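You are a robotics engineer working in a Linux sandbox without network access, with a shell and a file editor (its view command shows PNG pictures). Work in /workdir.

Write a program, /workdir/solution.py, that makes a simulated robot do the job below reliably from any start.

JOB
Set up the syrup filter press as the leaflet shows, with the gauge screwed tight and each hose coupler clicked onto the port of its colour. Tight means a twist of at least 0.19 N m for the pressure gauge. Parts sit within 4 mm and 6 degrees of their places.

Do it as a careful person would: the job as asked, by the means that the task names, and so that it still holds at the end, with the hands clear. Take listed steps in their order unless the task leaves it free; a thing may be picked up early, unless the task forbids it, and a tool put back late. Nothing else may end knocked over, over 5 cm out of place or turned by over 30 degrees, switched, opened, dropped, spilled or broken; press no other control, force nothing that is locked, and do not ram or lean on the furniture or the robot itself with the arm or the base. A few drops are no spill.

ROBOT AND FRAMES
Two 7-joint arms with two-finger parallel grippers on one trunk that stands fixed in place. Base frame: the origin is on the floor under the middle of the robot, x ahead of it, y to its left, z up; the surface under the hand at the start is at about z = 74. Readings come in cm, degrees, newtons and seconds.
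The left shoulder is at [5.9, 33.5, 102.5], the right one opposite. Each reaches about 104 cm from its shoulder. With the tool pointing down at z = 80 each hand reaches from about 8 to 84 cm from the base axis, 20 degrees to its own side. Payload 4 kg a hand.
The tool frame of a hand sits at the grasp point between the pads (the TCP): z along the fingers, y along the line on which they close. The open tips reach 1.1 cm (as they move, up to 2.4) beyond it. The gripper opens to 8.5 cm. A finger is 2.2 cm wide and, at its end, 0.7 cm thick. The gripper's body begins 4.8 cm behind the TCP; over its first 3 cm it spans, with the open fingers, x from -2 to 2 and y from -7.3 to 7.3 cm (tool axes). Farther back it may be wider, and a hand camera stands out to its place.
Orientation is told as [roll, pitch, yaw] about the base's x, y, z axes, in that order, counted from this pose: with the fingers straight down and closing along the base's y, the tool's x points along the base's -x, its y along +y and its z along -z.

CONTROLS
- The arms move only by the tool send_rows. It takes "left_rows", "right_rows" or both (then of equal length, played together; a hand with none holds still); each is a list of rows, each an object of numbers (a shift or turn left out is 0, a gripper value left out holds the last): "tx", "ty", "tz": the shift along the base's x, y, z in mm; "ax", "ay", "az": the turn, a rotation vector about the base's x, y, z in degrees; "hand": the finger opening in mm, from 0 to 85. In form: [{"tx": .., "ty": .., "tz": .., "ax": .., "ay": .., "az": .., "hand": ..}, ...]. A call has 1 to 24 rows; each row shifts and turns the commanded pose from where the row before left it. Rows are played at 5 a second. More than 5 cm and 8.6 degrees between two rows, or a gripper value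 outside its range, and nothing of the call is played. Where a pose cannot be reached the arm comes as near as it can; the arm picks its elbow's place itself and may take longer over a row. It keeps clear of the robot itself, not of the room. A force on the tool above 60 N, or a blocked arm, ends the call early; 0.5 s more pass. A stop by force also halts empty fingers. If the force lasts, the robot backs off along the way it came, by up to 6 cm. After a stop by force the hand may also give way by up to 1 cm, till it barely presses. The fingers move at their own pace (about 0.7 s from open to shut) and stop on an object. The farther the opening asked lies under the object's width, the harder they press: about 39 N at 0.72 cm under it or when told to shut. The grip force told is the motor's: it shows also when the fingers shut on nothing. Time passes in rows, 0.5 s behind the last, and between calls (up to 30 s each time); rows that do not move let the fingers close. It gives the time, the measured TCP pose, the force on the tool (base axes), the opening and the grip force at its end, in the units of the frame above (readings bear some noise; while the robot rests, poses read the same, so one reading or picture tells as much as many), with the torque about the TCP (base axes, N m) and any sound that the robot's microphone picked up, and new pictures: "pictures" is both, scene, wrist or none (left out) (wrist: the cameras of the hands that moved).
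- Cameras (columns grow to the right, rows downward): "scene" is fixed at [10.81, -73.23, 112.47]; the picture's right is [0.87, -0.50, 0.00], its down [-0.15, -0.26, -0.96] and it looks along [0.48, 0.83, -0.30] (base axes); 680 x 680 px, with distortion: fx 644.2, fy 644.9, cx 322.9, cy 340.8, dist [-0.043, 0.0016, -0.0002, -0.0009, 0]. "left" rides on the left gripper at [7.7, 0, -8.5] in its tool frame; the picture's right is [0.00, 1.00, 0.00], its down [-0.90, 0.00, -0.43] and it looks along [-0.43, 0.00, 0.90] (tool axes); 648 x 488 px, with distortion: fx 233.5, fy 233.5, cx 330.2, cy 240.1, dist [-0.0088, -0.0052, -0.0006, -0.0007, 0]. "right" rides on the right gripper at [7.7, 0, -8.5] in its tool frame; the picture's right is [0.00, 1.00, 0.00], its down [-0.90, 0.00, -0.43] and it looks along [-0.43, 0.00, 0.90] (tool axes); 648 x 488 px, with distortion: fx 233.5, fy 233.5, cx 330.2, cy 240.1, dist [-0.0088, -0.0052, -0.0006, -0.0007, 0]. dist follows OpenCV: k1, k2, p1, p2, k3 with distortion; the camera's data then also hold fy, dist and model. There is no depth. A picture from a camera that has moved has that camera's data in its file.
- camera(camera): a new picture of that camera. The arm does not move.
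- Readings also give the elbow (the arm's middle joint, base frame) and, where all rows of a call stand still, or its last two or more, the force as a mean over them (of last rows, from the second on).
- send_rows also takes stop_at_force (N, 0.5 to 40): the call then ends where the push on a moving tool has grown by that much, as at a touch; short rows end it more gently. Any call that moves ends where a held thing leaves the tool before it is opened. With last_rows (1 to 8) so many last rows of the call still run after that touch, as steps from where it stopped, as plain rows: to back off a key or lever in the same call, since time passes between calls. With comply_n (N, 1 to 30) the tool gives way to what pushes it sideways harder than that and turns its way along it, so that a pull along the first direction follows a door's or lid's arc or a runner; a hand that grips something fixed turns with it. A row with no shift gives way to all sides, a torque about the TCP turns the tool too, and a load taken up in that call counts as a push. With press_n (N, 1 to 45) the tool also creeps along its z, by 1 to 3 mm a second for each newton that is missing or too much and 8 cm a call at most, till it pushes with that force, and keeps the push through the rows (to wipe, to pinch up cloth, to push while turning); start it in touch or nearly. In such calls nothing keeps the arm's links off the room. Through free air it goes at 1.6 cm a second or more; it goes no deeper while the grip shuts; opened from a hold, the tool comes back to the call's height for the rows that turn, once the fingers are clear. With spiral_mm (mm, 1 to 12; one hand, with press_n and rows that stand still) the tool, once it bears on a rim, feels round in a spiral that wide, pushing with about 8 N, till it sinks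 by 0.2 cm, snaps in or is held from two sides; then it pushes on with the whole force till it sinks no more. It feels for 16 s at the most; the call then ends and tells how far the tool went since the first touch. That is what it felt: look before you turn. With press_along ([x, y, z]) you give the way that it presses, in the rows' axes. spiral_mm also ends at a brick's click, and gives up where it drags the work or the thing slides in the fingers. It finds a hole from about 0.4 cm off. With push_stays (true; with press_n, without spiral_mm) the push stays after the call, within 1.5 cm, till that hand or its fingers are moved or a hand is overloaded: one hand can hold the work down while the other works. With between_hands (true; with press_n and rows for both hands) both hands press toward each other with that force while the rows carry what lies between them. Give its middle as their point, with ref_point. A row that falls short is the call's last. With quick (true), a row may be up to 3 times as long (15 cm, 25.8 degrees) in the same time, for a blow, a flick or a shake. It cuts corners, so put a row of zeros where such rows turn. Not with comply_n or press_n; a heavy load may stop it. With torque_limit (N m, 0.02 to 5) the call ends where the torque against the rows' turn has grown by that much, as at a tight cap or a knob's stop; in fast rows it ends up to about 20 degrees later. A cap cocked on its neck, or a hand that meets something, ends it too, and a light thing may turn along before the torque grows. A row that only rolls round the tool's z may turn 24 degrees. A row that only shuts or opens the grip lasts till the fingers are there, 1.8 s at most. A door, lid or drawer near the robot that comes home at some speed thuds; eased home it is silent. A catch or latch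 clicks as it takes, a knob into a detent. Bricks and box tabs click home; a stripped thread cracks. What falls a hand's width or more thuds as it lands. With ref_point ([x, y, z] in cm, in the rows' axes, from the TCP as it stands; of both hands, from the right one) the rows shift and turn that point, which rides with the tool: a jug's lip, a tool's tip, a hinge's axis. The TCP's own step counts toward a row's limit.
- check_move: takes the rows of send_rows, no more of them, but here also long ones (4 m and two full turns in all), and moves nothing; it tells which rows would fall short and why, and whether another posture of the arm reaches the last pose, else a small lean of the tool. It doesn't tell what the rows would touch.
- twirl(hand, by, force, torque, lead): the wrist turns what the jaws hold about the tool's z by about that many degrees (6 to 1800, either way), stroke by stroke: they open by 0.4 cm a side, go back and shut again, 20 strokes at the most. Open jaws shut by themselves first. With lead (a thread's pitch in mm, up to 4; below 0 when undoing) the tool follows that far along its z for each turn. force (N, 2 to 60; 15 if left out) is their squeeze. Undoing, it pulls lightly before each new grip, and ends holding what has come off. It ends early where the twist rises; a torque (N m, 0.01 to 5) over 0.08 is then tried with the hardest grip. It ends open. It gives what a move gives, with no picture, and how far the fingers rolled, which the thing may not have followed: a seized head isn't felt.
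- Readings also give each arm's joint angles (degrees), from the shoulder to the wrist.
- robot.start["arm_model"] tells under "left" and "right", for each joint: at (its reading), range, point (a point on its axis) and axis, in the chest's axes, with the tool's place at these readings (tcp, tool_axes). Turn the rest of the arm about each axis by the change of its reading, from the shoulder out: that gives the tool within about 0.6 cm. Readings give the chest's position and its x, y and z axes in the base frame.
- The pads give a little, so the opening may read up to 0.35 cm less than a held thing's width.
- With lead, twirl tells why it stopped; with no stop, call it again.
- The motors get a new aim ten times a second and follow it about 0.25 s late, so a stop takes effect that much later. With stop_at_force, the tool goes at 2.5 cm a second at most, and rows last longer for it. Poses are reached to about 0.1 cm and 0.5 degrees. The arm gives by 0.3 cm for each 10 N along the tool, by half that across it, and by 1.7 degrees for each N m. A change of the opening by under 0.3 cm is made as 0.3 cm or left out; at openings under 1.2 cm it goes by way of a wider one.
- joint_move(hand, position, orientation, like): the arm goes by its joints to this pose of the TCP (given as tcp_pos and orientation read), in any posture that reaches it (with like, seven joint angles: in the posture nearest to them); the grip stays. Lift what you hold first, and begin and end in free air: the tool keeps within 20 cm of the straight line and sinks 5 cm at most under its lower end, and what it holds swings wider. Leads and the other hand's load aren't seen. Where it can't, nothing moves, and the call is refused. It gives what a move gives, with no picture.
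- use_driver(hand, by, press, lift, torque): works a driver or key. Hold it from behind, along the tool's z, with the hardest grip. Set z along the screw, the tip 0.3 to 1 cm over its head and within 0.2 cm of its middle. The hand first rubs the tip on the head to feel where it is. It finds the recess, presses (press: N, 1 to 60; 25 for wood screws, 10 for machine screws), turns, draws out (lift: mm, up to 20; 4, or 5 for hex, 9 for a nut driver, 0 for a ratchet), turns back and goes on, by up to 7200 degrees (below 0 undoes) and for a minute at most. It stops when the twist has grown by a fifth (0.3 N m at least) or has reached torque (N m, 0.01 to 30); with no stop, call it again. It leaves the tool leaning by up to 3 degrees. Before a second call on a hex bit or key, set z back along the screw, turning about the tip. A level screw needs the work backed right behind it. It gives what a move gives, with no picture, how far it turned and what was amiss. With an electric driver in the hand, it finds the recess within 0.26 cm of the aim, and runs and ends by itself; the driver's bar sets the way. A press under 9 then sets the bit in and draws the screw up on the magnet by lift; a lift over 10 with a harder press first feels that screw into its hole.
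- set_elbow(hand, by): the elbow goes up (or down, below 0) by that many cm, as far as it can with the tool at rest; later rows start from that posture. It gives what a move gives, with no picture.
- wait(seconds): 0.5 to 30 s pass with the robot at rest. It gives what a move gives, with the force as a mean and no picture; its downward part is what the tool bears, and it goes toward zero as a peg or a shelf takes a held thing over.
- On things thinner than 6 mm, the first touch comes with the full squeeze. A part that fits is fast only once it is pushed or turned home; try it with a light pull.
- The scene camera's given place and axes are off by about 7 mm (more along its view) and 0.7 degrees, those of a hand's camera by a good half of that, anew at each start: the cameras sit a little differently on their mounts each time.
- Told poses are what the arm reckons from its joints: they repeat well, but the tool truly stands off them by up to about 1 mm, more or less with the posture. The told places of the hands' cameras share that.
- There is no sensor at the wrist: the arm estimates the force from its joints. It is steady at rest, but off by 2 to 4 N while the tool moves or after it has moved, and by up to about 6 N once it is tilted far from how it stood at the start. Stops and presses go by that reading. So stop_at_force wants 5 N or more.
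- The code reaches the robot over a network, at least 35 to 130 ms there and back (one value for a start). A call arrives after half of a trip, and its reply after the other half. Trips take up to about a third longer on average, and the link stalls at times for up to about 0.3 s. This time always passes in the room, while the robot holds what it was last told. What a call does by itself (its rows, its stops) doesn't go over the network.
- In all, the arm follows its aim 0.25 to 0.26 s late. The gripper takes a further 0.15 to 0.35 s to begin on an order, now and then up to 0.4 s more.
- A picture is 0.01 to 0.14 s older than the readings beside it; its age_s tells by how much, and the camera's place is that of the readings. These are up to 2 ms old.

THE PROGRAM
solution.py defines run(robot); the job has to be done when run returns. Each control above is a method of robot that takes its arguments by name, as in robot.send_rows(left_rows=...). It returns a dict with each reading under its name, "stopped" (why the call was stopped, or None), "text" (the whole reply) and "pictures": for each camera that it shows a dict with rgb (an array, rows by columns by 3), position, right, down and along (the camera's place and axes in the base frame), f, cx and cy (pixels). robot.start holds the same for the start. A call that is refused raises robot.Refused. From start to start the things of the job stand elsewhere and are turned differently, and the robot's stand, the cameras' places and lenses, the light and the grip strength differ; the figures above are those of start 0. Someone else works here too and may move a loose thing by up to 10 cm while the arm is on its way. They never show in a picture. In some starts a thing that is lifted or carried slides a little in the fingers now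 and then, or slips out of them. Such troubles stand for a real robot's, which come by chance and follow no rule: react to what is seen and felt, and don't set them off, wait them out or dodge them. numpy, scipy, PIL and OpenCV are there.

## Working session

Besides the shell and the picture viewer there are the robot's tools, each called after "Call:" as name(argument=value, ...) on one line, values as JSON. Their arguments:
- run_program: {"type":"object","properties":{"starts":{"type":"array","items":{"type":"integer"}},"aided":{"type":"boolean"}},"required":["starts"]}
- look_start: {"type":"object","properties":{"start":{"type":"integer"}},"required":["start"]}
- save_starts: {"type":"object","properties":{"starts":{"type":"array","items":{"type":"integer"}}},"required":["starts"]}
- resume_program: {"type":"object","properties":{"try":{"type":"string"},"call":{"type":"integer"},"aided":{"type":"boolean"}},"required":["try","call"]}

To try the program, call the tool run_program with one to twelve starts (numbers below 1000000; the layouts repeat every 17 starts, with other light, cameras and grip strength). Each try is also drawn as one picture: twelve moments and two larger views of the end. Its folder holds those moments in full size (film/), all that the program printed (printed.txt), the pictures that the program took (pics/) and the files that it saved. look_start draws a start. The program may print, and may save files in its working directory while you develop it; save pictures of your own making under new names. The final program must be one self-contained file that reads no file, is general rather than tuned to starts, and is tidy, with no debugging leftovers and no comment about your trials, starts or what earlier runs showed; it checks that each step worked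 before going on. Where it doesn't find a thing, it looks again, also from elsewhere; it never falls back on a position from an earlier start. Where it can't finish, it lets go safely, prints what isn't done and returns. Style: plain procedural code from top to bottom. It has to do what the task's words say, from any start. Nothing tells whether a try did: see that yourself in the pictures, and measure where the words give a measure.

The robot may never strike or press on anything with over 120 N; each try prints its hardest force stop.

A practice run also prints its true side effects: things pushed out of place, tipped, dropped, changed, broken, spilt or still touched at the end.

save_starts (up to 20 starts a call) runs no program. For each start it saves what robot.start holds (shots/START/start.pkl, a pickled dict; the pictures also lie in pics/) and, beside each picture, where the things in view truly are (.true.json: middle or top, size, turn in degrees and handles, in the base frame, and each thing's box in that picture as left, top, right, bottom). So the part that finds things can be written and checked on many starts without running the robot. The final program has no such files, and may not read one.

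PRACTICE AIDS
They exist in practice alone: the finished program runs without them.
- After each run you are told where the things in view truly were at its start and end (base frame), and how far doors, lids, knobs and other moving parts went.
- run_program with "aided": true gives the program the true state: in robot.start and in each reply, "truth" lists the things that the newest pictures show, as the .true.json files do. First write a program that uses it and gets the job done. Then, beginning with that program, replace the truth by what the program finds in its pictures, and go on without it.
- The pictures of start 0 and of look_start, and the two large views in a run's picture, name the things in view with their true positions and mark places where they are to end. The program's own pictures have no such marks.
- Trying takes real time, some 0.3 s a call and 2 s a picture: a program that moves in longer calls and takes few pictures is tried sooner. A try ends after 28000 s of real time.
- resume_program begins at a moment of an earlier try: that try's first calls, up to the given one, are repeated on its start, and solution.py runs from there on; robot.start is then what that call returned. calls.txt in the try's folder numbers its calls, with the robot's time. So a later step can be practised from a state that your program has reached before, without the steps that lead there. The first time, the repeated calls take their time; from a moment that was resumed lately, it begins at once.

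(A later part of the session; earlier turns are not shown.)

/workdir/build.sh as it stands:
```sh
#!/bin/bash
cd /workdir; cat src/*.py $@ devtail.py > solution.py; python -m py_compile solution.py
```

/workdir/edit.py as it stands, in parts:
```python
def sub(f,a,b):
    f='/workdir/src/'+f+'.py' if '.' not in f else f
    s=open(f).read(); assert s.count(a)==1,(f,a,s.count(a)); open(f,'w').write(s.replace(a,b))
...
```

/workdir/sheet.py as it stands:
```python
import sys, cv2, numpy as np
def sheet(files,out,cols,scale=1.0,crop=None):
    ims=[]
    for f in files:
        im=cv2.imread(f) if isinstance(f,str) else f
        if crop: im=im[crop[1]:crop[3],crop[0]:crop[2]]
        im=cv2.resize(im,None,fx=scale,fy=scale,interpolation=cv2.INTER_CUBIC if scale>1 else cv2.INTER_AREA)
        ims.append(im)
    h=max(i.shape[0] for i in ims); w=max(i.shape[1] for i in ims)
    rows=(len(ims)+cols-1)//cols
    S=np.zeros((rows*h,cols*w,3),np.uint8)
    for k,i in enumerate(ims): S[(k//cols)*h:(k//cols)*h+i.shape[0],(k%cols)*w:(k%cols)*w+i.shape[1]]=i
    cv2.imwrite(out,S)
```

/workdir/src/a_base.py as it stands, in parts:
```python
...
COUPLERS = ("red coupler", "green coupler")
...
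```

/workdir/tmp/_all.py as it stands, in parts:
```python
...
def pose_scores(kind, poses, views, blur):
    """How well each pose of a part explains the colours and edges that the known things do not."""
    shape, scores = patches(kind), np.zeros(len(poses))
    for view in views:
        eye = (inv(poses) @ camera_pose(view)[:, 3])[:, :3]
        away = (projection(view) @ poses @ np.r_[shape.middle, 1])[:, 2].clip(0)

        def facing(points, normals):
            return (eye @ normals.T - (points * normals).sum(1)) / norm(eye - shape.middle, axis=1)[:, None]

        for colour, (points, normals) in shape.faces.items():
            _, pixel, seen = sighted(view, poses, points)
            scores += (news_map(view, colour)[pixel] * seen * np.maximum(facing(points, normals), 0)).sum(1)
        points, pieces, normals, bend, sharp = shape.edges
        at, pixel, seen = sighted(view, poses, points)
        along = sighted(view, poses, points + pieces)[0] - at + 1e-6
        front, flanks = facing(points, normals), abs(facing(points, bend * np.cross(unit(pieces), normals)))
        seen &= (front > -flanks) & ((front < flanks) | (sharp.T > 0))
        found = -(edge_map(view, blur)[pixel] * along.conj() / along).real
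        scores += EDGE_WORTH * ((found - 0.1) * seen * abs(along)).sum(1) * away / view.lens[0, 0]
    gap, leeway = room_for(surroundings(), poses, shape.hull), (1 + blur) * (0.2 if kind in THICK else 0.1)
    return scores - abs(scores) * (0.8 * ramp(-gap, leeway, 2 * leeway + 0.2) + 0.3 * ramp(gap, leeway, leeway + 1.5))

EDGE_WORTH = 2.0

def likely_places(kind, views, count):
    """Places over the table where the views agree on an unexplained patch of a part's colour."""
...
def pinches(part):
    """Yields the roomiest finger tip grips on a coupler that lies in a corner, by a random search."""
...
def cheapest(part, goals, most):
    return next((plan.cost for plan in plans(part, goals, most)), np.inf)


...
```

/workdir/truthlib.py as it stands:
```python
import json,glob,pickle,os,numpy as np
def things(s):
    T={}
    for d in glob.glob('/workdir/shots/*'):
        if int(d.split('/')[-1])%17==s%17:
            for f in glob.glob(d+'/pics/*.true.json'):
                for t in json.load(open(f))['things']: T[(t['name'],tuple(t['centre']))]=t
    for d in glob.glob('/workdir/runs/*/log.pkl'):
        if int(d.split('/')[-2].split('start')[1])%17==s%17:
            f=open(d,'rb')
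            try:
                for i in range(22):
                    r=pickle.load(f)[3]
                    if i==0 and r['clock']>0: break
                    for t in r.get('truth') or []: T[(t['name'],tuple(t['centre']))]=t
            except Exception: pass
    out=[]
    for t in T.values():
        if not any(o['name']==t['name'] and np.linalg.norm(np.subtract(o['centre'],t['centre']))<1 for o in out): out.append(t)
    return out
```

```bash
cd /workdir && cat src/f_steps.py src/y_dev.py devtail.py; cat tmp/inject.py
```

```text
# ---------------------------------------------------------------- close looks

def is_seen(part, views):
    """Whether close views show a part as its pose says."""
    if part.kind in COUPLERS:
        return (edge_share(part, views)[0] > 0.25 and colour_share(part, views)[0] > 0.6
                and spill(part, views)[0] < (0.15 if part.pose[2, 3] < S.table + 5 else 1))
    return edge_share(part, views)[0] > (0.47 if part.kind == "gauge" else 0.38)


def track(part, view):
    """Fits a resting part to a close view; tells whether it is about where it was expected."""
    pivot = part.pose[:3, 3]
    poses = [turned(part.pose, yaw * UP, pivot) for yaw in span(12 if part.kind in COUPLERS else 3, 3)]
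    best_pose(part, [view], poses, level_shifts(0.7, 0.1), 1.0, evidence if part.kind == "gauge" else likeness)
    refine([part], [view], (0.3, 0.3, 0, 0, 0, 3), (3, 2, 1.5))
    report('track', [part], [view])  # DEV
    part.seen = is_seen(part, [view])
    return part.seen


def track_stand(view, *also_on_it):
    """Fits the stand to a view, and takes along what is on it."""
    follow_if_moved([S.stand, *S.stack, *S.fitted, *also_on_it], [view])
    before = S.stand.pose
    refine([S.stand], [view], (0.15, 0.15, 0, 0, 0, 0.7), (5, 3, 2, 1.5))
    for part in (*S.stack, *S.fitted, *also_on_it):
        part.pose = S.stand.pose @ inv(before) @ part.pose
    report('stand', [S.stand], [view])  # DEV


def track_held(hand, part, view):
    """Finds how a part sits between the pads: as it was taken, unless it has clearly slid by its weight."""
    pads, fits = tool_pose(hand) @ frame((0, 0, 1.2)), []
    was = part.pose  # DEV
    when_lifted = part.source @ inv(part.pose) @ pads
    downs = unit(np.array([when_lifted[2, :3], pads[2, :3]]) * (-1, 0, -1)) @ pads[:3, :3].T
    for slides in (NO_SHIFT, np.vstack([downs * length for length in np.arange(0.3, 1.7, 0.1)])):
        best_pose(part, [view], [part.pose], slides, 1.0, evidence)
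        refine([part], [view], (0.1, 0.1, 0.1, 0.7, 1.5, 0.7), (4, 3, 2), pads)
        fits.append((evidence(part, [view])[0], part.pose))
    part.pose = fits[int(fits[1][0] > 1.1 * max(fits[0][0], 0) + 6)][1]
    print('held scores', fits[0][0].round(1), fits[1][0].round(1))  # DEV
    print('held moved', *[pads[:3, :3].T @ v for v in difference(was, part.pose)])  # DEV
    report('held', [part], [view])  # DEV


# ---------------------------------------------------------------- taking and bringing

PRESS_GIVE = 0.05  # how far a press leaves the commanded pose under the tool at least, for each newton
MOST_SLIDE = 1.6  # how much lower than thought a part may hang in the fingers


def is_loaded(hand):
    return opening_of(hand) > 0.6 and S.reply[hand + "_grip_force"] > 8


def holding(hand):
    return is_loaded(hand) and not S.events & {SLIPPED, BUMPED}


def height_over(hand, tool):
    return tool_pose(hand)[2, 3] - tool[2, 3]


def carry(hand, part, tools, step=0.6, **options):
    """Moves a part as long as it is held; tells whether it got to the last pose."""
    if not holding(hand):
        return False
    held = inv(tool_pose(hand)) @ part.pose
    arrived = move(hand, tools, step, **options)
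    part.pose = tool_pose(hand) @ held
    return arrived and holding(hand)


def rise_to(hand, pose):
    """Takes the open hand up in two goes, since a press leaves the commanded pose uncertain."""
    for _ in range(2):
        move(hand, [pose], 0.6)
        S.aim[hand] = tool_pose(hand)


def let_go(hand, rise=0.0):
    if is_loaded(hand):
        set_fingers(hand, min(opening_of(hand) + OPEN_BY - 0.2, 8.5))
    if rise:
        rise_to(hand, shifted(S.aim[hand], rise * UP))
    move(hand, [backed(S.aim[hand], APPROACH)], 1.0)


def grasp(part, goals, grips=None):
    """Closes a hand on a part by a grip that suits one of the goals; returns the hand, or None."""
    part.seen = False
    for plan in islice(plans(part, goals, grips=grips), 6):
        hand, grip = plan.hand, plan.grip
        print('PLAN', part.kind, describe(plan))  # DEV
        park(OTHER[hand], part.pose[:3, 3])
        if BUMPED in S.events or travel(hand, backed(part.pose @ plan.tool, APPROACH), grip.opening):
            break
    else:
        return None
    if BUMPED in S.events or not track(part, look(hand)):
        return None
    tool, part.source, part.seen = part.pose @ plan.tool, part.pose, False
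    move(hand, [backed(tool, APPROACH - 1), tool], 0.5, stop_at_force=10)
    if norm(difference(tool, tool_pose(hand))[0]) < 0.3:
        set_fingers(hand, 0)
        if abs(opening_of(hand) - grip.width) < 0.45:
            off_middle = apply(inv(plan.tool), COUPLER_LENGTH / 2 * UP)[1] * (part.kind in COUPLERS)
            part.pose = shifted(part.pose, -off_middle * tool[:3, 1])
            return hand
        set_fingers(hand, grip.opening)
    move(hand, [backed(tool, APPROACH)], 1.0)
    return None


def pick_up(part, goals, grips=None):
    hand = grasp(part, goals, grips)
    if hand:
        carry(hand, part, [shifted(S.aim[hand], LIFT * UP)], 1.0)
    return hand if hand and holding(hand) else None


def bring_over(hand, part, make_goals):
    """Carries a part over a goal and lines it up by sight; returns the tool's way in, or None."""
    for attempt in range(5):
        for tools in deliveries(hand, part, make_goals(part)):
            shift, turn = difference(tool_pose(hand), tools[0])
            if attempt and norm(shift) < 0.8 and norm(turn) < 4:
                return tools
            if travel(hand, tools[0], load=part) or not holding(hand):
                break
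        else:
            break
        if not holding(hand):
            break
        view = look(hand)
        track_held(hand, part, view)
        track_stand(view)
    return None


def insert(hand, part, make_goals, enter):
    """Brings a held part to a goal and sets it in by a given means, in up to three goes."""
    for _ in range(3):
        tools = bring_over(hand, part, make_goals) if holding(hand) else None
        if tools is None:
            break
        if enter(hand, part, tools):
            return holding(hand)
        carry(hand, part, [shifted(S.aim[hand], -height_over(hand, tools[0]) * UP)])
    return False


def touch_down(hand, part, tools):
    """Lowers a part till it rests; tells whether it does so at about the goal's height."""
    resting = tools[-1] @ inv(tool_pose(hand)) @ part.pose
    carry(hand, part, [tools[0], shifted(tools[-1], -MOST_SLIDE * UP)], 0.25, stop_at_force=6)
    if height_over(hand, tools[-1]) > MOST_SLIDE:
        return False
    part.pose = resting
    return True


def set_down(hand, part, goals):
    """Lays a held part down at one of some goals; tells whether that worked."""
    if not insert(hand, part, lambda _: goals, touch_down):
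        return False
    let_go(hand)
    return True


def empty_hand(hand, part):
    """Puts a part that is still held back, else on a free spot, else on whatever lies below."""
    on_table = [shifted(resting, spot) for spot in free_spots(part, 3) for resting in resting_poses(part.kind)]
    for poses in ([part.source], on_table):
        S.events.clear()
        if not is_loaded(hand) or set_down(hand, part, [rest_goal(part, pose) for pose in poses]):
            return
    move(hand, [shifted(S.aim[hand], (S.table - S.aim[hand][2, 3]) * UP)], 0.5, stop_at_force=6)
    let_go(hand)


def push_down(hand, force, poses=(), **options):
    """Presses down with a force, standing still or going through some poses, and eases off again."""
    rows = rows_through(S.aim[hand], poses) or 8 * [{}]
    if call("send_rows", **{hand + "_rows": rows}, press_n=force, press_along=[0, 0, -1], **options)["stopped"]:
        S.aim[hand] = tool_pose(hand)
    else:
        aim = [S.aim[hand], *poses][-1]
        reached = shifted(aim, height_over(hand, aim) * UP)
        S.aim[hand] = shifted(reached, -PRESS_GIVE * force * UP)
        move(hand, [reached])


def lay_over(part):
    """Moves a part to where it can be gripped well, unless it lies so; tells whether it had to."""
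    enough = DIRECT + 2 * (part.kind in THICK)
    if cheapest(part, goals_for(part), enough) < enough:
        return False
    goals = layovers(part, enough - 0.2)
    grips = None if cheapest(part, goals, 20) < 20 else list(pinches(part))
    if next(plans(part, goals, grips=grips), None) is None:
        return False
    hand = pick_up(part, goals, grips)
    if hand:
        set_down(hand, part, goals)
    return True


# ---------------------------------------------------------------- plates

def plate_offsets(plate):
    """How far the next plate is from its place: along the rails, across or up, and in degrees."""
    x, y, z = apply(in_stand(plate), (0, 0, TALL[plate.kind] / 2)) - (0, 0, PLATE_SEAT + TALL[plate.kind] / 2)
    yaw = wrap(2 * heading(in_stand(plate)[:3, 0])) / 2
    return abs(x - stack_place(len(S.stack))), np.hypot(y, z), np.hypot(yaw, lean(plate.pose))


def is_hanging(plate):
    along, across, angle = plate_offsets(plate)
    return along < TAIL_FACE - HEAD_FACE and across < 1 and angle < 12


def track_hanging(plate, view):
    """Fits a plate that has been let go on the rails."""
    ears = frame((0, 0, EAR_LOW))
    settled = shifted(plate.pose, (S.stand.pose[2, 3] + RAIL_TOP - (plate.pose @ ears)[2, 3]) * UP)
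    upright = frame((settled @ ears)[:3, 3], heading(settled[:3, 0])) @ inv(ears)
    best_pose(plate, [view], [settled, upright], level_shifts(0.4, 0.1), 1.0)
    refine([plate], [view], (0.3, 0.3, 0.1, 2, 2, 2), (3, 2, 1.5), plate.pose @ ears)
    plate.seen = is_seen(plate, [view])


def lower_plate(hand, plate, tools):
    """Lowers a plate till its ears are just over the rails, then takes it along them."""
    if carry(hand, plate, [tools[0], shifted(tools[1], MOST_SLIDE * UP)], stop_at_force=8):
        carry(hand, plate, tools[1:2], 0.3, stop_at_force=8)
    early = height_over(hand, tools[1])
    if early > MOST_SLIDE:
        return False
    if S.reply["stopped"]:
        slid = (early + 0.35) * UP
        plate.pose, tools = shifted(plate.pose, -slid), shifted(tools, slid)
    carry(hand, plate, tools[1:], 0.3, stop_at_force=8)
    return True


def slide_home(hand, plate):
    """Takes a plate that hangs on the rails along them to the stack."""
    way = goals_for(plate)[0].way[1:] @ frame(yaw=0 if in_stand(plate)[0, 0] > 0 else 180)
    carry(hand, plate, [shifted(S.aim[hand], 0.25 * UP), *way[1:] @ inv(plate.pose) @ tool_pose(hand)],
          0.3, stop_at_force=8)


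def hang_plate(plate):
    """One go at hanging a plate against the stack, and a look at how it hangs."""
    home = goals_for(plate)[:1]
    if is_hanging(plate) and cheapest(plate, home, 20) < 20:
        hand = grasp(plate, home)
        if hand:
            slide_home(hand, plate)
    else:
        hand = None if lay_over(plate) else pick_up(plate, goals_for(plate))
        hand = hand if hand and insert(hand, plate, goals_for, lower_plate) else None
    if hand:
        let_go(hand)
        view = look(hand)
        track_stand(view, plate)
        track_hanging(plate, view)
        report('placed', [plate], [view])  # DEV


# ---------------------------------------------------------------- couplers

def click_on(hand, coupler, tools):
    """Sets a coupler over its port; tells whether it sits on the port, clicked or not."""
    if carry(hand, coupler, [tools[0], shifted(tools[-1], -0.9 * UP)], 0.2, stop_at_force=6) or not holding(hand):
        return False
    held = inv(tool_pose(hand)) @ coupler.pose
    if height_over(hand, tools[-1]) > 0.75:
        push_down(hand, 15, spiral_mm=5)
    coupler.pose = tool_pose(hand) @ held
    return CLICKED in S.events or -0.55 < height_over(hand, tools[-1]) < 0.75


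def grip_barb(hand, coupler):
    """Shifts the grip from a standing coupler's body to its barb, where the fingers bear on its collar."""
    collar = gather([Record(pose=port_pose(coupler.kind, PORT_SEAT + 0.15), solids=coupler.solids[:2])])
    tools = np.array([shifted(S.aim[hand], rise * UP) for rise in np.arange(1.0, 6, 0.1)])
    clear = room_for(collar, tools, skin(finger_solids(BARB_WIDTH), 0.3)) > 0.1
    set_fingers(hand, 2 * COUPLER_RADIUS + OPEN_BY)
    rise_to(hand, tools[clear.argmax()])
    set_fingers(hand, 0)
    return abs(opening_of(hand) - BARB_WIDTH) < 0.6


def press_home(hand, coupler):
    """Presses a coupler that sits on its port harder and harder; tells whether it has clicked."""
    seated = S.aim[hand][2, 3]
    for force in (20, 28):
        if CLICKED not in S.events and S.aim[hand][2, 3] > seated - 0.3:
            push_down(hand, force)
    if CLICKED not in S.events and grip_barb(hand, coupler):
        for force in (36, 45, 45):
            if CLICKED not in S.events:
                push_down(hand, force)
    return CLICKED in S.events


def look_at_fitted(hand, part):
    """Looks whether a coupler or the gauge that has just been let go is on its seat."""
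    view = look(hand)
    track_stand(view)
    part.pose = goals_for(part)[0].way[-1]
    refine([part], [view], (0.1, 0.1, 0.1, 1, 1, 0), (3, 2))
    report('placed', [part], [view])  # DEV
    part.seen = is_seen(part, [view])


def fit_coupler(coupler):
    """One go at clicking a coupler onto its port."""
    hand = None if lay_over(coupler) else pick_up(coupler, goals_for(coupler))
    if hand and insert(hand, coupler, goals_for, click_on):
        coupler.fast = press_home(hand, coupler)
        let_go(hand, 1.5)
        look_at_fitted(hand, coupler)


# ---------------------------------------------------------------- gauge

THREAD_PITCH, TIGHT = 0.15, 0.19


def pipe_turn(tool, angle):
    """A tool pose, turned about the pipe and lowered or raised as the thread leads."""
    return shifted(turned(tool, angle * UP, on_stand(PORT_X, 0, 0)[:3, 3]), THREAD_PITCH * angle / 360 * UP)


def stroke_angles(hand, gauge, tool):
    """The angles, in tightening order, through which the hand is free to turn about the pipe."""
    ends = []
    for side in (1, -1):
        angles = side * np.arange(6, 85, 6)
        tools = np.array([pipe_turn(tool, angle) for angle in angles])
        free = (strain(hand, tools) < 0.9) & (clearance(hand, tools, GAUGE_WIDTH + OPEN_BY, surroundings(gauge)) > 0.3)
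        ends.append(side * max(30, 6 * np.cumprod(free).sum()))
    return np.linspace(*ends, int(np.ceil((ends[0] - ends[1]) / 7.5)) + 1)


def start_thread(hand, gauge, tools):
    """Sets the gauge on the pipe, turns it under a light push, and tells by a pull whether it has caught."""
    angles = stroke_angles(hand, gauge, tools[-1])
    carry(hand, gauge, [pipe_turn(tools[0], angle) for angle in np.linspace(0, angles[0], 12)])
    seated = pipe_turn(tools[-1], angles[0])
    missed = carry(hand, gauge, [shifted(seated, -0.4 * UP)], 0.15, stop_at_force=6)
    held, touch = inv(tool_pose(hand)) @ gauge.pose, S.aim[hand]
    if missed or not holding(hand) or height_over(hand, seated) > 0.8 + MOST_SLIDE:
        return False
    push_down(hand, 6, [pipe_turn(touch, angle - angles[0]) for angle in angles[1:]])
    gauge.pose, turned_in = tool_pose(hand) @ held, S.aim[hand]
    if carry(hand, gauge, [shifted(turned_in, 0.8 * UP)], 0.08, stop_at_force=7):
        return False
    carry(hand, gauge, [turned_in])
    gauge.stroke = [pipe_turn(shifted(turned_in, -0.15 * UP), angle - angles[-1]) for angle in angles]
    return True


def release_twist(hand):
    """Opens the fingers and tells the twist that they bore."""
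    twist = S.reply[hand + "_wrist_torque"][2]
    set_fingers(hand, GAUGE_WIDTH + 1.0)
    return twist - S.reply[hand + "_wrist_torque"][2]


def screw_in(hand, stroke):
    """Turns the gauge stroke by stroke till it has twice in a row borne well over the twist that is asked."""
    borne = [0, release_twist(hand)]
    for _ in range(int(2500 / (7.5 * len(stroke))) + 6):
        here = np.argmin([norm(difference(S.aim[hand], tool)[1]) for tool in stroke])
        move(hand, stroke[here::-1])
        take_up_drift(hand)
        set_fingers(hand, 0)
        if abs(opening_of(hand) - GAUGE_WIDTH) > 0.45:
            return False
        if borne[-1] > 1.5 * TIGHT or not move(hand, stroke[1:], torque_limit=0.6):
            move(hand, [pipe_turn(S.aim[hand], -angle) for angle in range(1, 11)])
        borne.append(release_twist(hand))
        print('twist', round(borne[-1], 2))  # DEV
        if borne[-2] > 1.5 * TIGHT and borne[-1] > 2 * TIGHT:
            return True
    return False


def fit_gauge(gauge):
    """One go at screwing the gauge onto its pipe, or at going on with that."""
    if gauge.fast and is_seated(gauge):
        hand = grasp(gauge, goals_for(gauge))
        if hand:
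            gauge.stroke = [pipe_turn(S.aim[hand], angle) for angle in stroke_angles(hand, gauge, S.aim[hand])]
    else:
        hand = None if lay_over(gauge) else pick_up(gauge, goals_for(gauge))
        gauge.fast = bool(hand) and insert(hand, gauge, goals_for, start_thread)
    if hand and gauge.fast:
        gauge.tight = screw_in(hand, gauge.stroke)
        let_go(hand)
        look_at_fitted(hand, gauge)


# ---------------------------------------------------------------- the job

GOES = 12


def is_seated(fitting):
    seat = goals_for(fitting)[0].way[-1]
    return norm(fitting.pose[:3, 3] - seat[:3, 3]) < 0.7 and lean(fitting.pose) < 12


def is_installed(part):
    if part.kind in THICK:
        along, across, angle = plate_offsets(part)
        return np.hypot(along, across) < 0.3 and angle < 4
    return is_seated(part) and (part.tight if part.kind == "gauge" else part.fast)


def note_installed(part):
    if part.kind in THICK:
        for earlier, pushed in zip(S.stack, pushed_stack(along_rails(part) - THICK[part.kind] / 2)):
            earlier.pose = pushed.pose
    (S.stack if part.kind in THICK else S.fitted).append(part)


def install(kind):
    """Has goes at one step of the leaflet till it is seen to have worked; tells whether it has."""
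    step = hang_plate if kind in THICK else fit_coupler if kind in COUPLERS else fit_gauge
    part = min([t for t in others(*S.stack) if t.kind == kind], key=lambda t: norm(in_stand(t)[:3, 3]),
               default=thing(kind, S.stand.pose))
    for go in range(GOES + 1):
        if not (part.seen or find(part)):
            break
        if is_installed(part):
            note_installed(part)
            return True
        if go: print('AGAIN', kind)  # DEV
        if go < GOES:
            S.events.clear()
            step(part)
            part.fell |= SLIPPED in S.events
            for hand in filter(is_loaded, HANDS):
                empty_hand(hand, part)
    return False


def run(robot):
    begin(robot)
    survey()
    for kind in (*STACK, *FITTINGS):
        if not install(kind):
            print("Not done:", kind)
            break
    for hand in HANDS:
        park(hand)
TRUTH = []
_NAMES = {'frame': 'filter frame', 'waffle': 'waffle plate', 'end plate': 'end plate', 'wedge': 'closing wedge', 'gauge': 'pressure gauge', 'red coupler': 'hose coupler', 'green coupler': 'hose coupler', 'stand': 'filter press stand', 'frame rack': 'slotted holder', 'waffle rack': 'slotted holder'}
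def report(what, items, views):
    for item in items:
        h = TALL.get(item.kind) or {'gauge': 3.07, 'stand': 27.0}.get(item.kind, 5 if 'rack' in item.kind else 4.58)
        c = apply(item.pose, (0, 0, h / 2))
        ts = [t for t in TRUTH if t['name'] == _NAMES.get(item.kind)]
        t = min(ts, key=lambda t: norm(c - t['centre'])) if ts else None
        rel = to_numbers(in_stand(item) @ frame((0, 0, EAR_LOW if item.kind in THICK else 0))) if what == 'placed' else np.r_[c, to_numbers(item.pose)[3:]]
        if what != 'placed' or item is items[-1]:
            print(what, item.kind, rel, 'edge', edge_share(item, views)[0].round(2), 'col', colour_share(item, views)[0].round(2), *(['err', (c - t['centre']).round(2), 'true yaw', t['yaw'], 'tilt', t['tilt']] if t else []))
    if len(views) > 3: print('   mounts', *[np.r_[difference(np.eye(4), S.mount[h])] for h in HANDS])
def describe(p):
    g = p.tool; tilt = (180 - lean(g)) * np.sign(g[2, 0] + 1e-6)
    return f"{p.hand[0]}{p.grip.width:.1f}/{tilt:.0f}{'g' if p.goal.cost else ''}{'s%.2f' % p.grip.slack if p.grip.slack else ''}:{p.cost:.1f}"
def judge():
    pass


# ---- development wrapper
import pickle as _pk, time as _tm
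_run = run
class _Spy:
    def __init__(s, r): s.r = r; s.start = r.start; s.Refused = r.Refused; s.n = 0; s.f = open('log.pkl', 'wb'); s.t0 = _tm.process_time(); s.save('start', {}, r.start)
    def save(s, name, k, r):
        r = dict(r)
        if r.get('truth') and r.get('pictures'): TRUTH[:] = r['truth']
        if r.get('pictures'): r['pictures'] = {c: {**p, 'rgb': cv2.imencode('.jpg', np.asarray(p['rgb'])[:, :, ::-1], [1, 96, cv2.IMWRITE_JPEG_SAMPLING_FACTOR, 0x111111])[1]} for c, p in r['pictures'].items()}
        st = dict(things=[(t.kind, t.pose.copy()) for t in getattr(S, 'things', [])], mount=dict(getattr(S, 'mount', {})), table=getattr(S, 'table', 74))
        _pk.dump((s.n, name, k, r, st), s.f); s.f.flush()
    def __getattr__(s, name):
        def f(**k):
            s.n += 1
            r = getattr(s.r, name)(**k); s.save(name, k, r)
            h = k.get('hand') or ('left' if 'left_rows' in k else 'right' if 'right_rows' in k else None)
            extra = [l[:230] for l in r['text'].split('\n') if not l.startswith(('left_', 'right_', 'chest', 'clock')) and 'joints allow' not in l]
            if name == 'check_move':
                if 'short' in r['text']: print(f'   #{s.n} check', extra)
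            elif h: print(f'   #{s.n}', r['clock'], name[:5], h[0], {a: b for a, b in k.items() if not a.endswith('rows') and a not in ('hand', 'position', 'orientation', 'like', 'press_along')} or '', r[h + '_tcp_pos'], r[h + '_orientation'], 'F', r[h + '_ft_force'], 'T', r[h + '_wrist_torque'], 'w', r[h + '_grip_width'], 'q', [round(x) for x in r[h + '_joint angles']], *extra)
            else: print(f'   #{s.n}', name, *k.values(), *[e for e in extra if 'sound' in e or 'heard' in e])
            return r
        return f
def run(robot):
    np.set_printoptions(precision=2, suppress=True, linewidth=200)
    spy = _Spy(robot); w = _tm.time()
    _run(spy)
    spy.camera(camera='scene'); judge()
    print('cpu', round(_tm.process_time() - spy.t0), 'wall', round(_tm.time() - w)); print(' ' * 2500)


import sys as _sys
_call = call
DROPS = Record(chance=0.0, left=99, random=None, kinds=None)
def call(name, **k):
    """opens the fingers on the way, to practise finding a fallen part"""
    f = _sys._getframe(2); hand = 'left' if 'left_rows' in k else 'right'
    if DROPS.random is None: DROPS.random = np.random.default_rng(int(np.asarray(S.robot.start['pictures']['left']['rgb']).sum()))
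    load = f.f_locals.get('load') if f.f_code.co_name == 'travel' else None
    if name == 'send_rows' and load is not None and DROPS.left and len(k[hand + '_rows']) > 5 and not getattr(load, 'dropped', 0) and (DROPS.kinds is None or load.kind in DROPS.kinds) and DROPS.random.random() < DROPS.chance:
        rows = [dict(r) for r in k[hand + '_rows']]; at = int(DROPS.random.integers(0, len(rows) - 2)); DROPS.left -= 1; load.dropped = 1
        rows[at]['hand'] = 10 * opening_of(hand) + 8
        _call(name, **{hand + '_rows': rows[:at + 3]})
        _call(name, **{hand + '_rows': [{'hand': 0.0}, {}]})
        print('DROPPED', load.kind, at, len(rows))
        S.reply = {**S.reply, 'stopped': 'the held thing left the tool'}; S.events.add(SLIPPED)
        return S.reply
    return _call(name, **k)
```

```bash
cd /workdir && cat off.py edit.py pr seg dist.py mkstate.py; ls runs | tail -20
```

```text
"""offline helpers: load the sources, logs; draw"""
import glob, pickle, time, sys, os
src=''.join(open(f).read() for f in sorted(glob.glob('/workdir/src/*.py')))
open('/workdir/tmp/_all.py','w').write(src)
exec(compile(src,'/workdir/tmp/_all.py','exec'),globals())
np.set_printoptions(precision=2,suppress=True,linewidth=200)
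from sheet import sheet
import truthlib
def load(d):
    out=[]
    if not os.path.exists(d+'/log.pkl'): d=glob.glob(f'/workdir/runs/{d}')[0]
    with open(d+'/log.pkl','rb') as f:
        while True:
            try: e=pickle.load(f)
            except Exception: break
            r=e[3]
            for c,p in (r.get('pictures') or {}).items(): p['rgb']=cv2.imdecode(p['rgb'],1)[:,:,::-1]
            out.append(e)
    return out
class Fake:
    Refused=Exception
    def __init__(s,start): s.start=start
def draw(view,items=None,scale=2,crop=None):
    im=cv2.resize(view.rgb.astype(np.uint8)[:,:,::-1],None,fx=scale,fy=scale,interpolation=cv2.INTER_CUBIC).copy()
    items=S.things if items is None else items
    for it in items:
        world=gather(others(it)+[it,view.gripper])
        try: _,at,_=seen_edges(view,it,world,sample_step(it)/1.5)
        except ValueError: continue
        for u,v in (at+0.5)*scale-0.5: cv2.circle(im,(int(round(u*8)),int(round(v*8))),5,(255,0,255),-1,cv2.LINE_AA,3)
    if crop is not None:
        c=(pixels(projection(view),np.array([crop[0]]))[0]*scale).astype(int); h=crop[1]
        im=cv2.copyMakeBorder(im,h,h,h,h,0); c=np.clip(c,0,[im.shape[1]-2*h,im.shape[0]-2*h]); im=im[c[1]:c[1]+2*h,c[0]:c[0]+2*h]
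    return im
def truth_world(s):
    """fills S.things from the saved truth of a layout"""
    begin(Fake(pickle.load(open(f'/workdir/shots/{s%17}/start.pkl','rb'))))
    T=truthlib.things(s); nc=0
    st=[t for t in T if 'stand' in t['name']][0]
    S.stand=thing('stand',frame((*st['centre'][:2],74),st['yaw'])); S.things.append(S.stand)
    lf=[t for t in T if 'leaflet' in t['name']] or [dict(centre=[st['centre'][0]+25.5,st['centre'][1]],yaw=-90)]
    base=frame((*lf[0]['centre'][:2],74),lf[0]['yaw']+90)@frame((-9.63,0,0))
    S.things+=[thing('plinth',base),thing('leaflet',base@LEAFLET_ON_PLINTH)]
    for t in T:
        c=t['centre']
        if t['name'] in ('end plate','closing wedge'):
            rack='frame rack' if t['name']=='end plate' else 'waffle rack'; P=frame((*c[:2],74),t['yaw'])@frame((10 if rack=='frame rack' else -7.5,0,0))
            S.things.append(thing(rack.replace('rack','holder'),P))
            S.things+=[thing(k,P@frame(sl)) for sl,k in zip(slots(rack),RACKS[rack])]
        if 'gauge' in t['name']: S.things.append(thing('gauge',frame((*c[:2],74))))
        if 'coupler' in t['name']:
            S.things.append(thing(COUPLERS[nc],frame((*c[:2],75.14),t['yaw'])@frame((-2.3,0,0),0,90))); nc+=1
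def restore(st):
    S.things=[thing(k,p.copy()) for k,p in st['things']]; S.mount=dict(st['mount'])
    if S.things: S.stand=S.things[0]
def views_of(L):
    """(index in log, view) for each camera call"""
    out=[]; last=L[0][3]
    for i,(n,name,k,r,st) in enumerate(L):
        if name=='camera' and k['camera']!='scene': out.append((i,make_view(k['camera'],{**last,'pictures':r['pictures']})))
        elif 'left_tcp_pos' in r: last=r
    return out
def show(d,which,cols=3,scale=1,over=True):
    L=load(d); begin(Fake(L[0][3])); V=dict(views_of(L)); ims=[]
    for i in which:
        restore(L[min(i+1,len(L)-1)][4]); ims.append(draw(V[i],None if over else [],scale=scale))
    sheet(ims,'/workdir/tmp/s.png',cols)
def zoom(d,which,kind,cols=3,scale=4,half=220,over=True):
    L=load(d); begin(Fake(L[0][3])); V=dict(views_of(L)); ims=[]
    for i in which:
        restore(L[min(i+1,len(L)-1)][4]); v=V[i]
        it=min([t for t in S.things if t.kind==kind],key=lambda t:norm(t.pose[:3,3]-v.gripper.pose[:3,3]))
        ims.append(draw(v,None if over else [],scale=scale,crop=(apply(it.pose,(0,0,8 if kind in THICK else 2)),half)))
    sheet(ims,'/workdir/tmp/s.png',cols)
def state_at(d,i):
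    """S as it was after call i"""
    L=load(d); begin(Fake(L[0][3])); restore(L[min(i+1,len(L)-1)][4])
    S.reply=[e[3] for e in L[:i+1] if 'left_tcp_pos' in e[3]][-1]; S.aim={h:tool_pose(h) for h in HANDS}
    inside = lambda t: (abs(in_stand(t)[:2, 3]) < (12, 7)).all()
    S.stack = sorted([t for t in S.things if t.kind in THICK and inside(t) and t.pose[2, 3] < 77], key=lambda t: in_stand(t)[0, 3])
    S.fitted = [t for t in S.things if t.kind in COUPLERS and inside(t) and t.pose[2, 3] < 86]
    return L
def nearest(hand): return min([t for t in S.things if t.kind in COLOUR],key=lambda t:norm(apply(t.pose,(0,0,10 if t.kind in THICK else 2))-tool_pose(hand)[:3,3]))
def entries(d):
    f=open(d+'/log.pkl','rb')
    while True:
        try: yield pickle.load(f)
        except Exception: return
def dirs(args): return [x for a in args for x in sorted(glob.glob('/workdir/runs/'+a))]
def decode(r):
    return {c:{**p,'rgb':cv2.imdecode(p['rgb'],1)[:,:,::-1]} for c,p in r['pictures'].items()}
def middle_of(p): return apply(p.pose,(0,0,(TALL.get(p.kind) or {'gauge':3.07,'stand':27}.get(p.kind,4.58))/2))
def truth_for(p,truth):
    c=[t for t in truth if t['name']==_NAMES[p.kind]]
    return min(c,key=lambda t:norm(middle_of(p)-t['centre'])) if c else None
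def set_stack():
    inside = lambda t: (abs(in_stand(t)[:2, 3]) < (12, 7)).all()
    S.stack = sorted([t for t in S.things if t.kind in THICK and inside(t) and t.pose[2, 3] < 77], key=lambda t: in_stand(t)[0, 3])
    S.fitted = [t for t in S.things if t.kind in COUPLERS and inside(t) and t.pose[2, 3] < 86]
def looks(d):
    """yields (n, hand, reply with pictures, truth) with S restored to before the look"""
    for n,name,k,r,st in entries(d):
        if n==0: begin(Fake(r))
        if 'left_tcp_pos' in r: S.reply=r
        for h in HANDS:
            if name=='send_rows' and k.get(h+'_rows',[{}])[0].get('hand')==0: S.lifted_by=tool_pose(h)
        if name=='camera' and k['camera']!='scene' and len(st['things'])>8:
            restore(st); set_stack(); yield n,k['camera'],(lambda: make_view(k['camera'],{**S.reply,'pictures':decode(r)})),r.get('truth')
def case_views(c):
    begin(Fake(c['start'])); restore(c['state']); set_stack()
    corners = np.vstack([apply(t.pose, skin(t.solids, 30)) for t in S.things]); S.ground = cv2.convexHull(corners[:, :2].astype(np.float32))
    return [make_view(h,{**r,'pictures':decode(r)}) for h,r in c['views']]
def sub(f,a,b):
    f='/workdir/src/'+f+'.py' if '.' not in f else f
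    s=open(f).read(); assert s.count(a)==1,(f,a,s.count(a)); open(f,'w').write(s.replace(a,b))
def redef(f,text):
    """replaces top-level functions of the same names"""
    import re
    f='/workdir/src/'+f+'.py'; s=open(f).read()
    for block in re.split(r'\n\n\n(?=\S)',text.strip('\n')):
        name=re.search(r'^def (\w+)',block,re.M).group(1)
        m=re.search(r'^(@.*\n)?def '+name+r'\(.*\n(?:(?:[ \t].*)?\n)*?(?=\n\n\S|\Z)',s,re.M)
        assert m,name
        s=s[:m.start()]+block+'\n'+s[m.end():]
    open(f,'w').write(s)
def before(f,name,text):
    import re
    f='/workdir/src/'+f+'.py'; s=open(f).read()
    m=re.search(r'^(@.*\n)?def '+name+r'\(',s,re.M); assert m,name
    open(f,'w').write(s[:m.start()]+text.strip('\n')+'\n\n\n'+s[m.start():])
def drop(f,name):
    import re
    f='/workdir/src/'+f+'.py'; s=open(f).read()
    m=re.search(r'^(@.*\n)?def '+name+r'\(.*\n(?:(?:[ \t].*)?\n)*',s,re.M); assert m,name
    open(f,'w').write(s[:m.start()]+s[m.end():])
#!/bin/bash
# pr run [grep-pattern]
sed 's/ q \[[^]]*\]//; s/; the commanded pose.*//; s/ (\(left\|right\) hand)//' /workdir/runs/$1/printed.txt | grep -E "${2:-.}" | cut -c1-${3:-230}
#!/bin/bash
# seg run from to [width]
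./pr $1 . 400 | sed 's/ T \[[^]]*\]//; s/send_ //; s/stop_at_force/saf/; s/ the force on the tool changed.*/ force/; s/  */ /g' | awk -v a=$2 -v b=$3 '/^ #[0-9]/{n=substr($1,2)+0} n>=a && n<=b' | cut -c1-${4:-170}
"""lists key events of runs: truth jumps of things far from both hands, slips, sounds, retries"""
import sys,glob,pickle,re,numpy as np
for d in [x for a in sys.argv[1:] for x in sorted(glob.glob('/workdir/runs/'+a))]:
    print('==',d.split('/')[-1]); last={}; f=open(d+'/log.pkl','rb'); ev=[]; rr=None
    while True:
        try: n,name,k,r,st=pickle.load(f)
        except Exception: break
        if 'left_tcp_pos' in r: rr=r
        if r.get('heard') and 'snap' not in str(r['heard']): ev.append((n,'heard '+str(r['heard'])))
        if r.get('stopped') and not re.search('as much as|torque',r['stopped']): ev.append((n,r['stopped'][:70]))
        if r.get('pictures'):
          for t in r.get('truth') or []:
            key=t.get('id') or t['name']
            if t['name'] in ('filter press stand','slotted holder','pressure gauge','hose coupler','press leaflet') and (t['centre'][2]<77 or 'stand' in t['name'] or 'leaf' in t['name']):
                c=np.array(t['centre']); old=last.setdefault(key,[])
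                dd=[np.linalg.norm(c-o[0]) for o in old]
                if len(old)<(2 if t['name'] in('slotted holder','hose coupler') else 1) and (not old or min(dd)>0.3): old.append([c,t['yaw'],n]); continue
                o=old[int(np.argmin(dd))]
                if min(dd)>0.5: ev.append((n,f"{t['name']} moved {(c-o[0]).round(1)} turn {t['yaw']-o[1]} since #{o[2]} t={rr['clock']}"))
                o[:]=[c,t['yaw'],n]
    n=0
    for l in open(d+'/printed.txt'):
        m=re.match(r'\s+#(\d+)',l)
        if m: n=int(m.group(1))
        elif re.match(r'AGAIN|Not done|Traceback|\w*Error|NOTE',l): ev.append((n+.5,l.strip()[:150]))
        elif l.startswith('held moved'):
            v=[float(x) for x in re.findall(r'-?\d+\.?\d*',l)]
            if np.linalg.norm(v[:3])>0.25 or abs(v[4])>3: ev.append((n+.5,l.strip()))
    for n,e in sorted(ev): print('  ',int(n),e)
import sys; from off import *
L=load(sys.argv[1]); st=L[int(sys.argv[2])][4]
print(f'''
def resume(robot):
    begin(robot)
    S.things = [thing(k, np.array(p)) for k, p in {[(k,p.round(5).tolist()) for k,p in st['things']]}]
    S.mount = {{h: np.array(m) for h, m in {[(h,m.round(6).tolist()) for h,m in st['mount'].items()]}}}
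    S.stand = S.things[0]
    inside = lambda t: (abs(in_stand(t)[:2, 3]) < (12, 7)).all()
    S.stack = sorted([t for t in S.things if t.kind in THICK and inside(t) and t.pose[2, 3] < 77], key=lambda t: in_stand(t)[0, 3])
    S.fitted = [t for t in S.things if t.kind in COUPLERS and inside(t) and t.pose[2, 3] < 86]
''')
016_start15
016_start16
016_start22
016_start29
016_start4
016_start6
016_start7
016_start8
017_start17
017_start18
017_start19
017_start20
017_start21
017_start23
017_start24
017_start25
017_start26
017_start27
017_start28
017_start30
```

```bash
cd /workdir && cp -r src tmp/src_018 && python - <<'E'
from edit import *
sub('f_steps',"grips = None if cheapest(part, goals, 20) < 20 else list(pinches(part))","grips = list(pinches(part)) if part.kind in COUPLERS and cheapest(part, goals, 20) > 20 else None")
sub('b_wsearch',"\nEDGE_WORTH = 2.0\n","\n")
sub('b_wsearch',"scores += EDGE_WORTH * ((found","scores += 2 * ((found")
E
./build.sh && cat t_detect.py t_small.py
```

```text
from off import *
for d in sys.argv[1:]:
    L=load(d); s=int(d.split('start')[-1]); begin(Fake(L[0][3]))
    views=[make_view(h,L[0][3]) for h in HANDS]+[v for _,v in views_of(L[:12])[:2]]
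    T=truthlib.things(s); out=[]; t0=time.time()
    for kind in ('stand','frame rack','waffle rack','leaflet'):
        it=detect(kind,views); S.things.append(it)
        if kind=='stand': S.stand=it
        if kind=='waffle rack': refine(S.things,views,(0.7,0.7,0,0,0,3),(14,8,5,3,2,1.5),calibrate=HANDS)
    for it,name,h in zip(S.things,('stand','holder','holder','leaflet'),(13.5,2.5,2.5,15)):
        c=apply(it.pose,h*UP); ts=[t for t in T if name in t['name']]
        t=min(ts,key=lambda t:norm(c-t['centre'])) if ts else None
        out.append(f"{it.kind[:6]} {it.score:.2f}>{edge_share(it,views)[0]:.2f} "+(f"{norm((c-t['centre'])[:2]):.1f} {wrap(heading(it.pose[:3,0])-t['yaw']):.0f}" if t else '?')+' |')
    print(d,*out,round(time.time()-t0))
from off import *
def cases(runs):
    for d in runs:
        L=load(d); begin(Fake(L[0][3])); restore(L[-1][4]); S.things=[t for t in S.things if t.kind not in FITTINGS]
        T={}
        for e in L:
            for t in e[3].get('truth') or []:
                if 'coupler' in t['name']: T[tuple(t['centre'])]=t
        V=views_of(L)
        for t in T.values():
            c=np.array(t['centre']); P=frame((*c[:2],75.14),t['yaw'])@frame((-2.3,0,0),0,90)
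            kind=max(COUPLERS,key=lambda k:colour_share(thing(k,P),[v for _,v in V])[0])
            for i,v in V:
                pts=apply(P,[(-.6,0,z) for z in (0.2,1,2,3,4.4)])
                if in_sight(v,pts,gather(S.things+[v.gripper])).all() and norm(v.told[:3,3]-c)<45: yield d,i,v,kind,P
if __name__=='__main__':
    bad=n=0; t0=time.time(); ims=[]
    for d,i,v,kind,P in cases(sys.argv[1:]):
        it=detect(kind,[v]); tr=thing(kind,P); refine([tr],[v],(.2,.2,0,0,0,2),(2,2,1.5))
        e=norm(apply(it.pose,2.3*UP)-apply(P,2.3*UP)); a=np.degrees(np.arccos(min(1,it.pose[:3,2]@P[:3,2]))); n+=1; b=e>.5 or a>12; bad+=b
        print(d,i,kind[:3],round(norm(v.told[:3,3]-P[:3,3])),'err',round(e,2),round(a),'score',round(it.score,2),'| found',edge_share(it,[v]),evidence(it,[v]),'true',edge_share(tr,[v]),evidence(tr,[v]),'BAD'*int(b))
        if b: ims.append(draw(v,[it],7,(apply(P,2.3*UP),190)))
    print(bad,'of',n,round(time.time()-t0),'s')
    if ims: sheet(ims[:12],'tmp/s.png',4)
```

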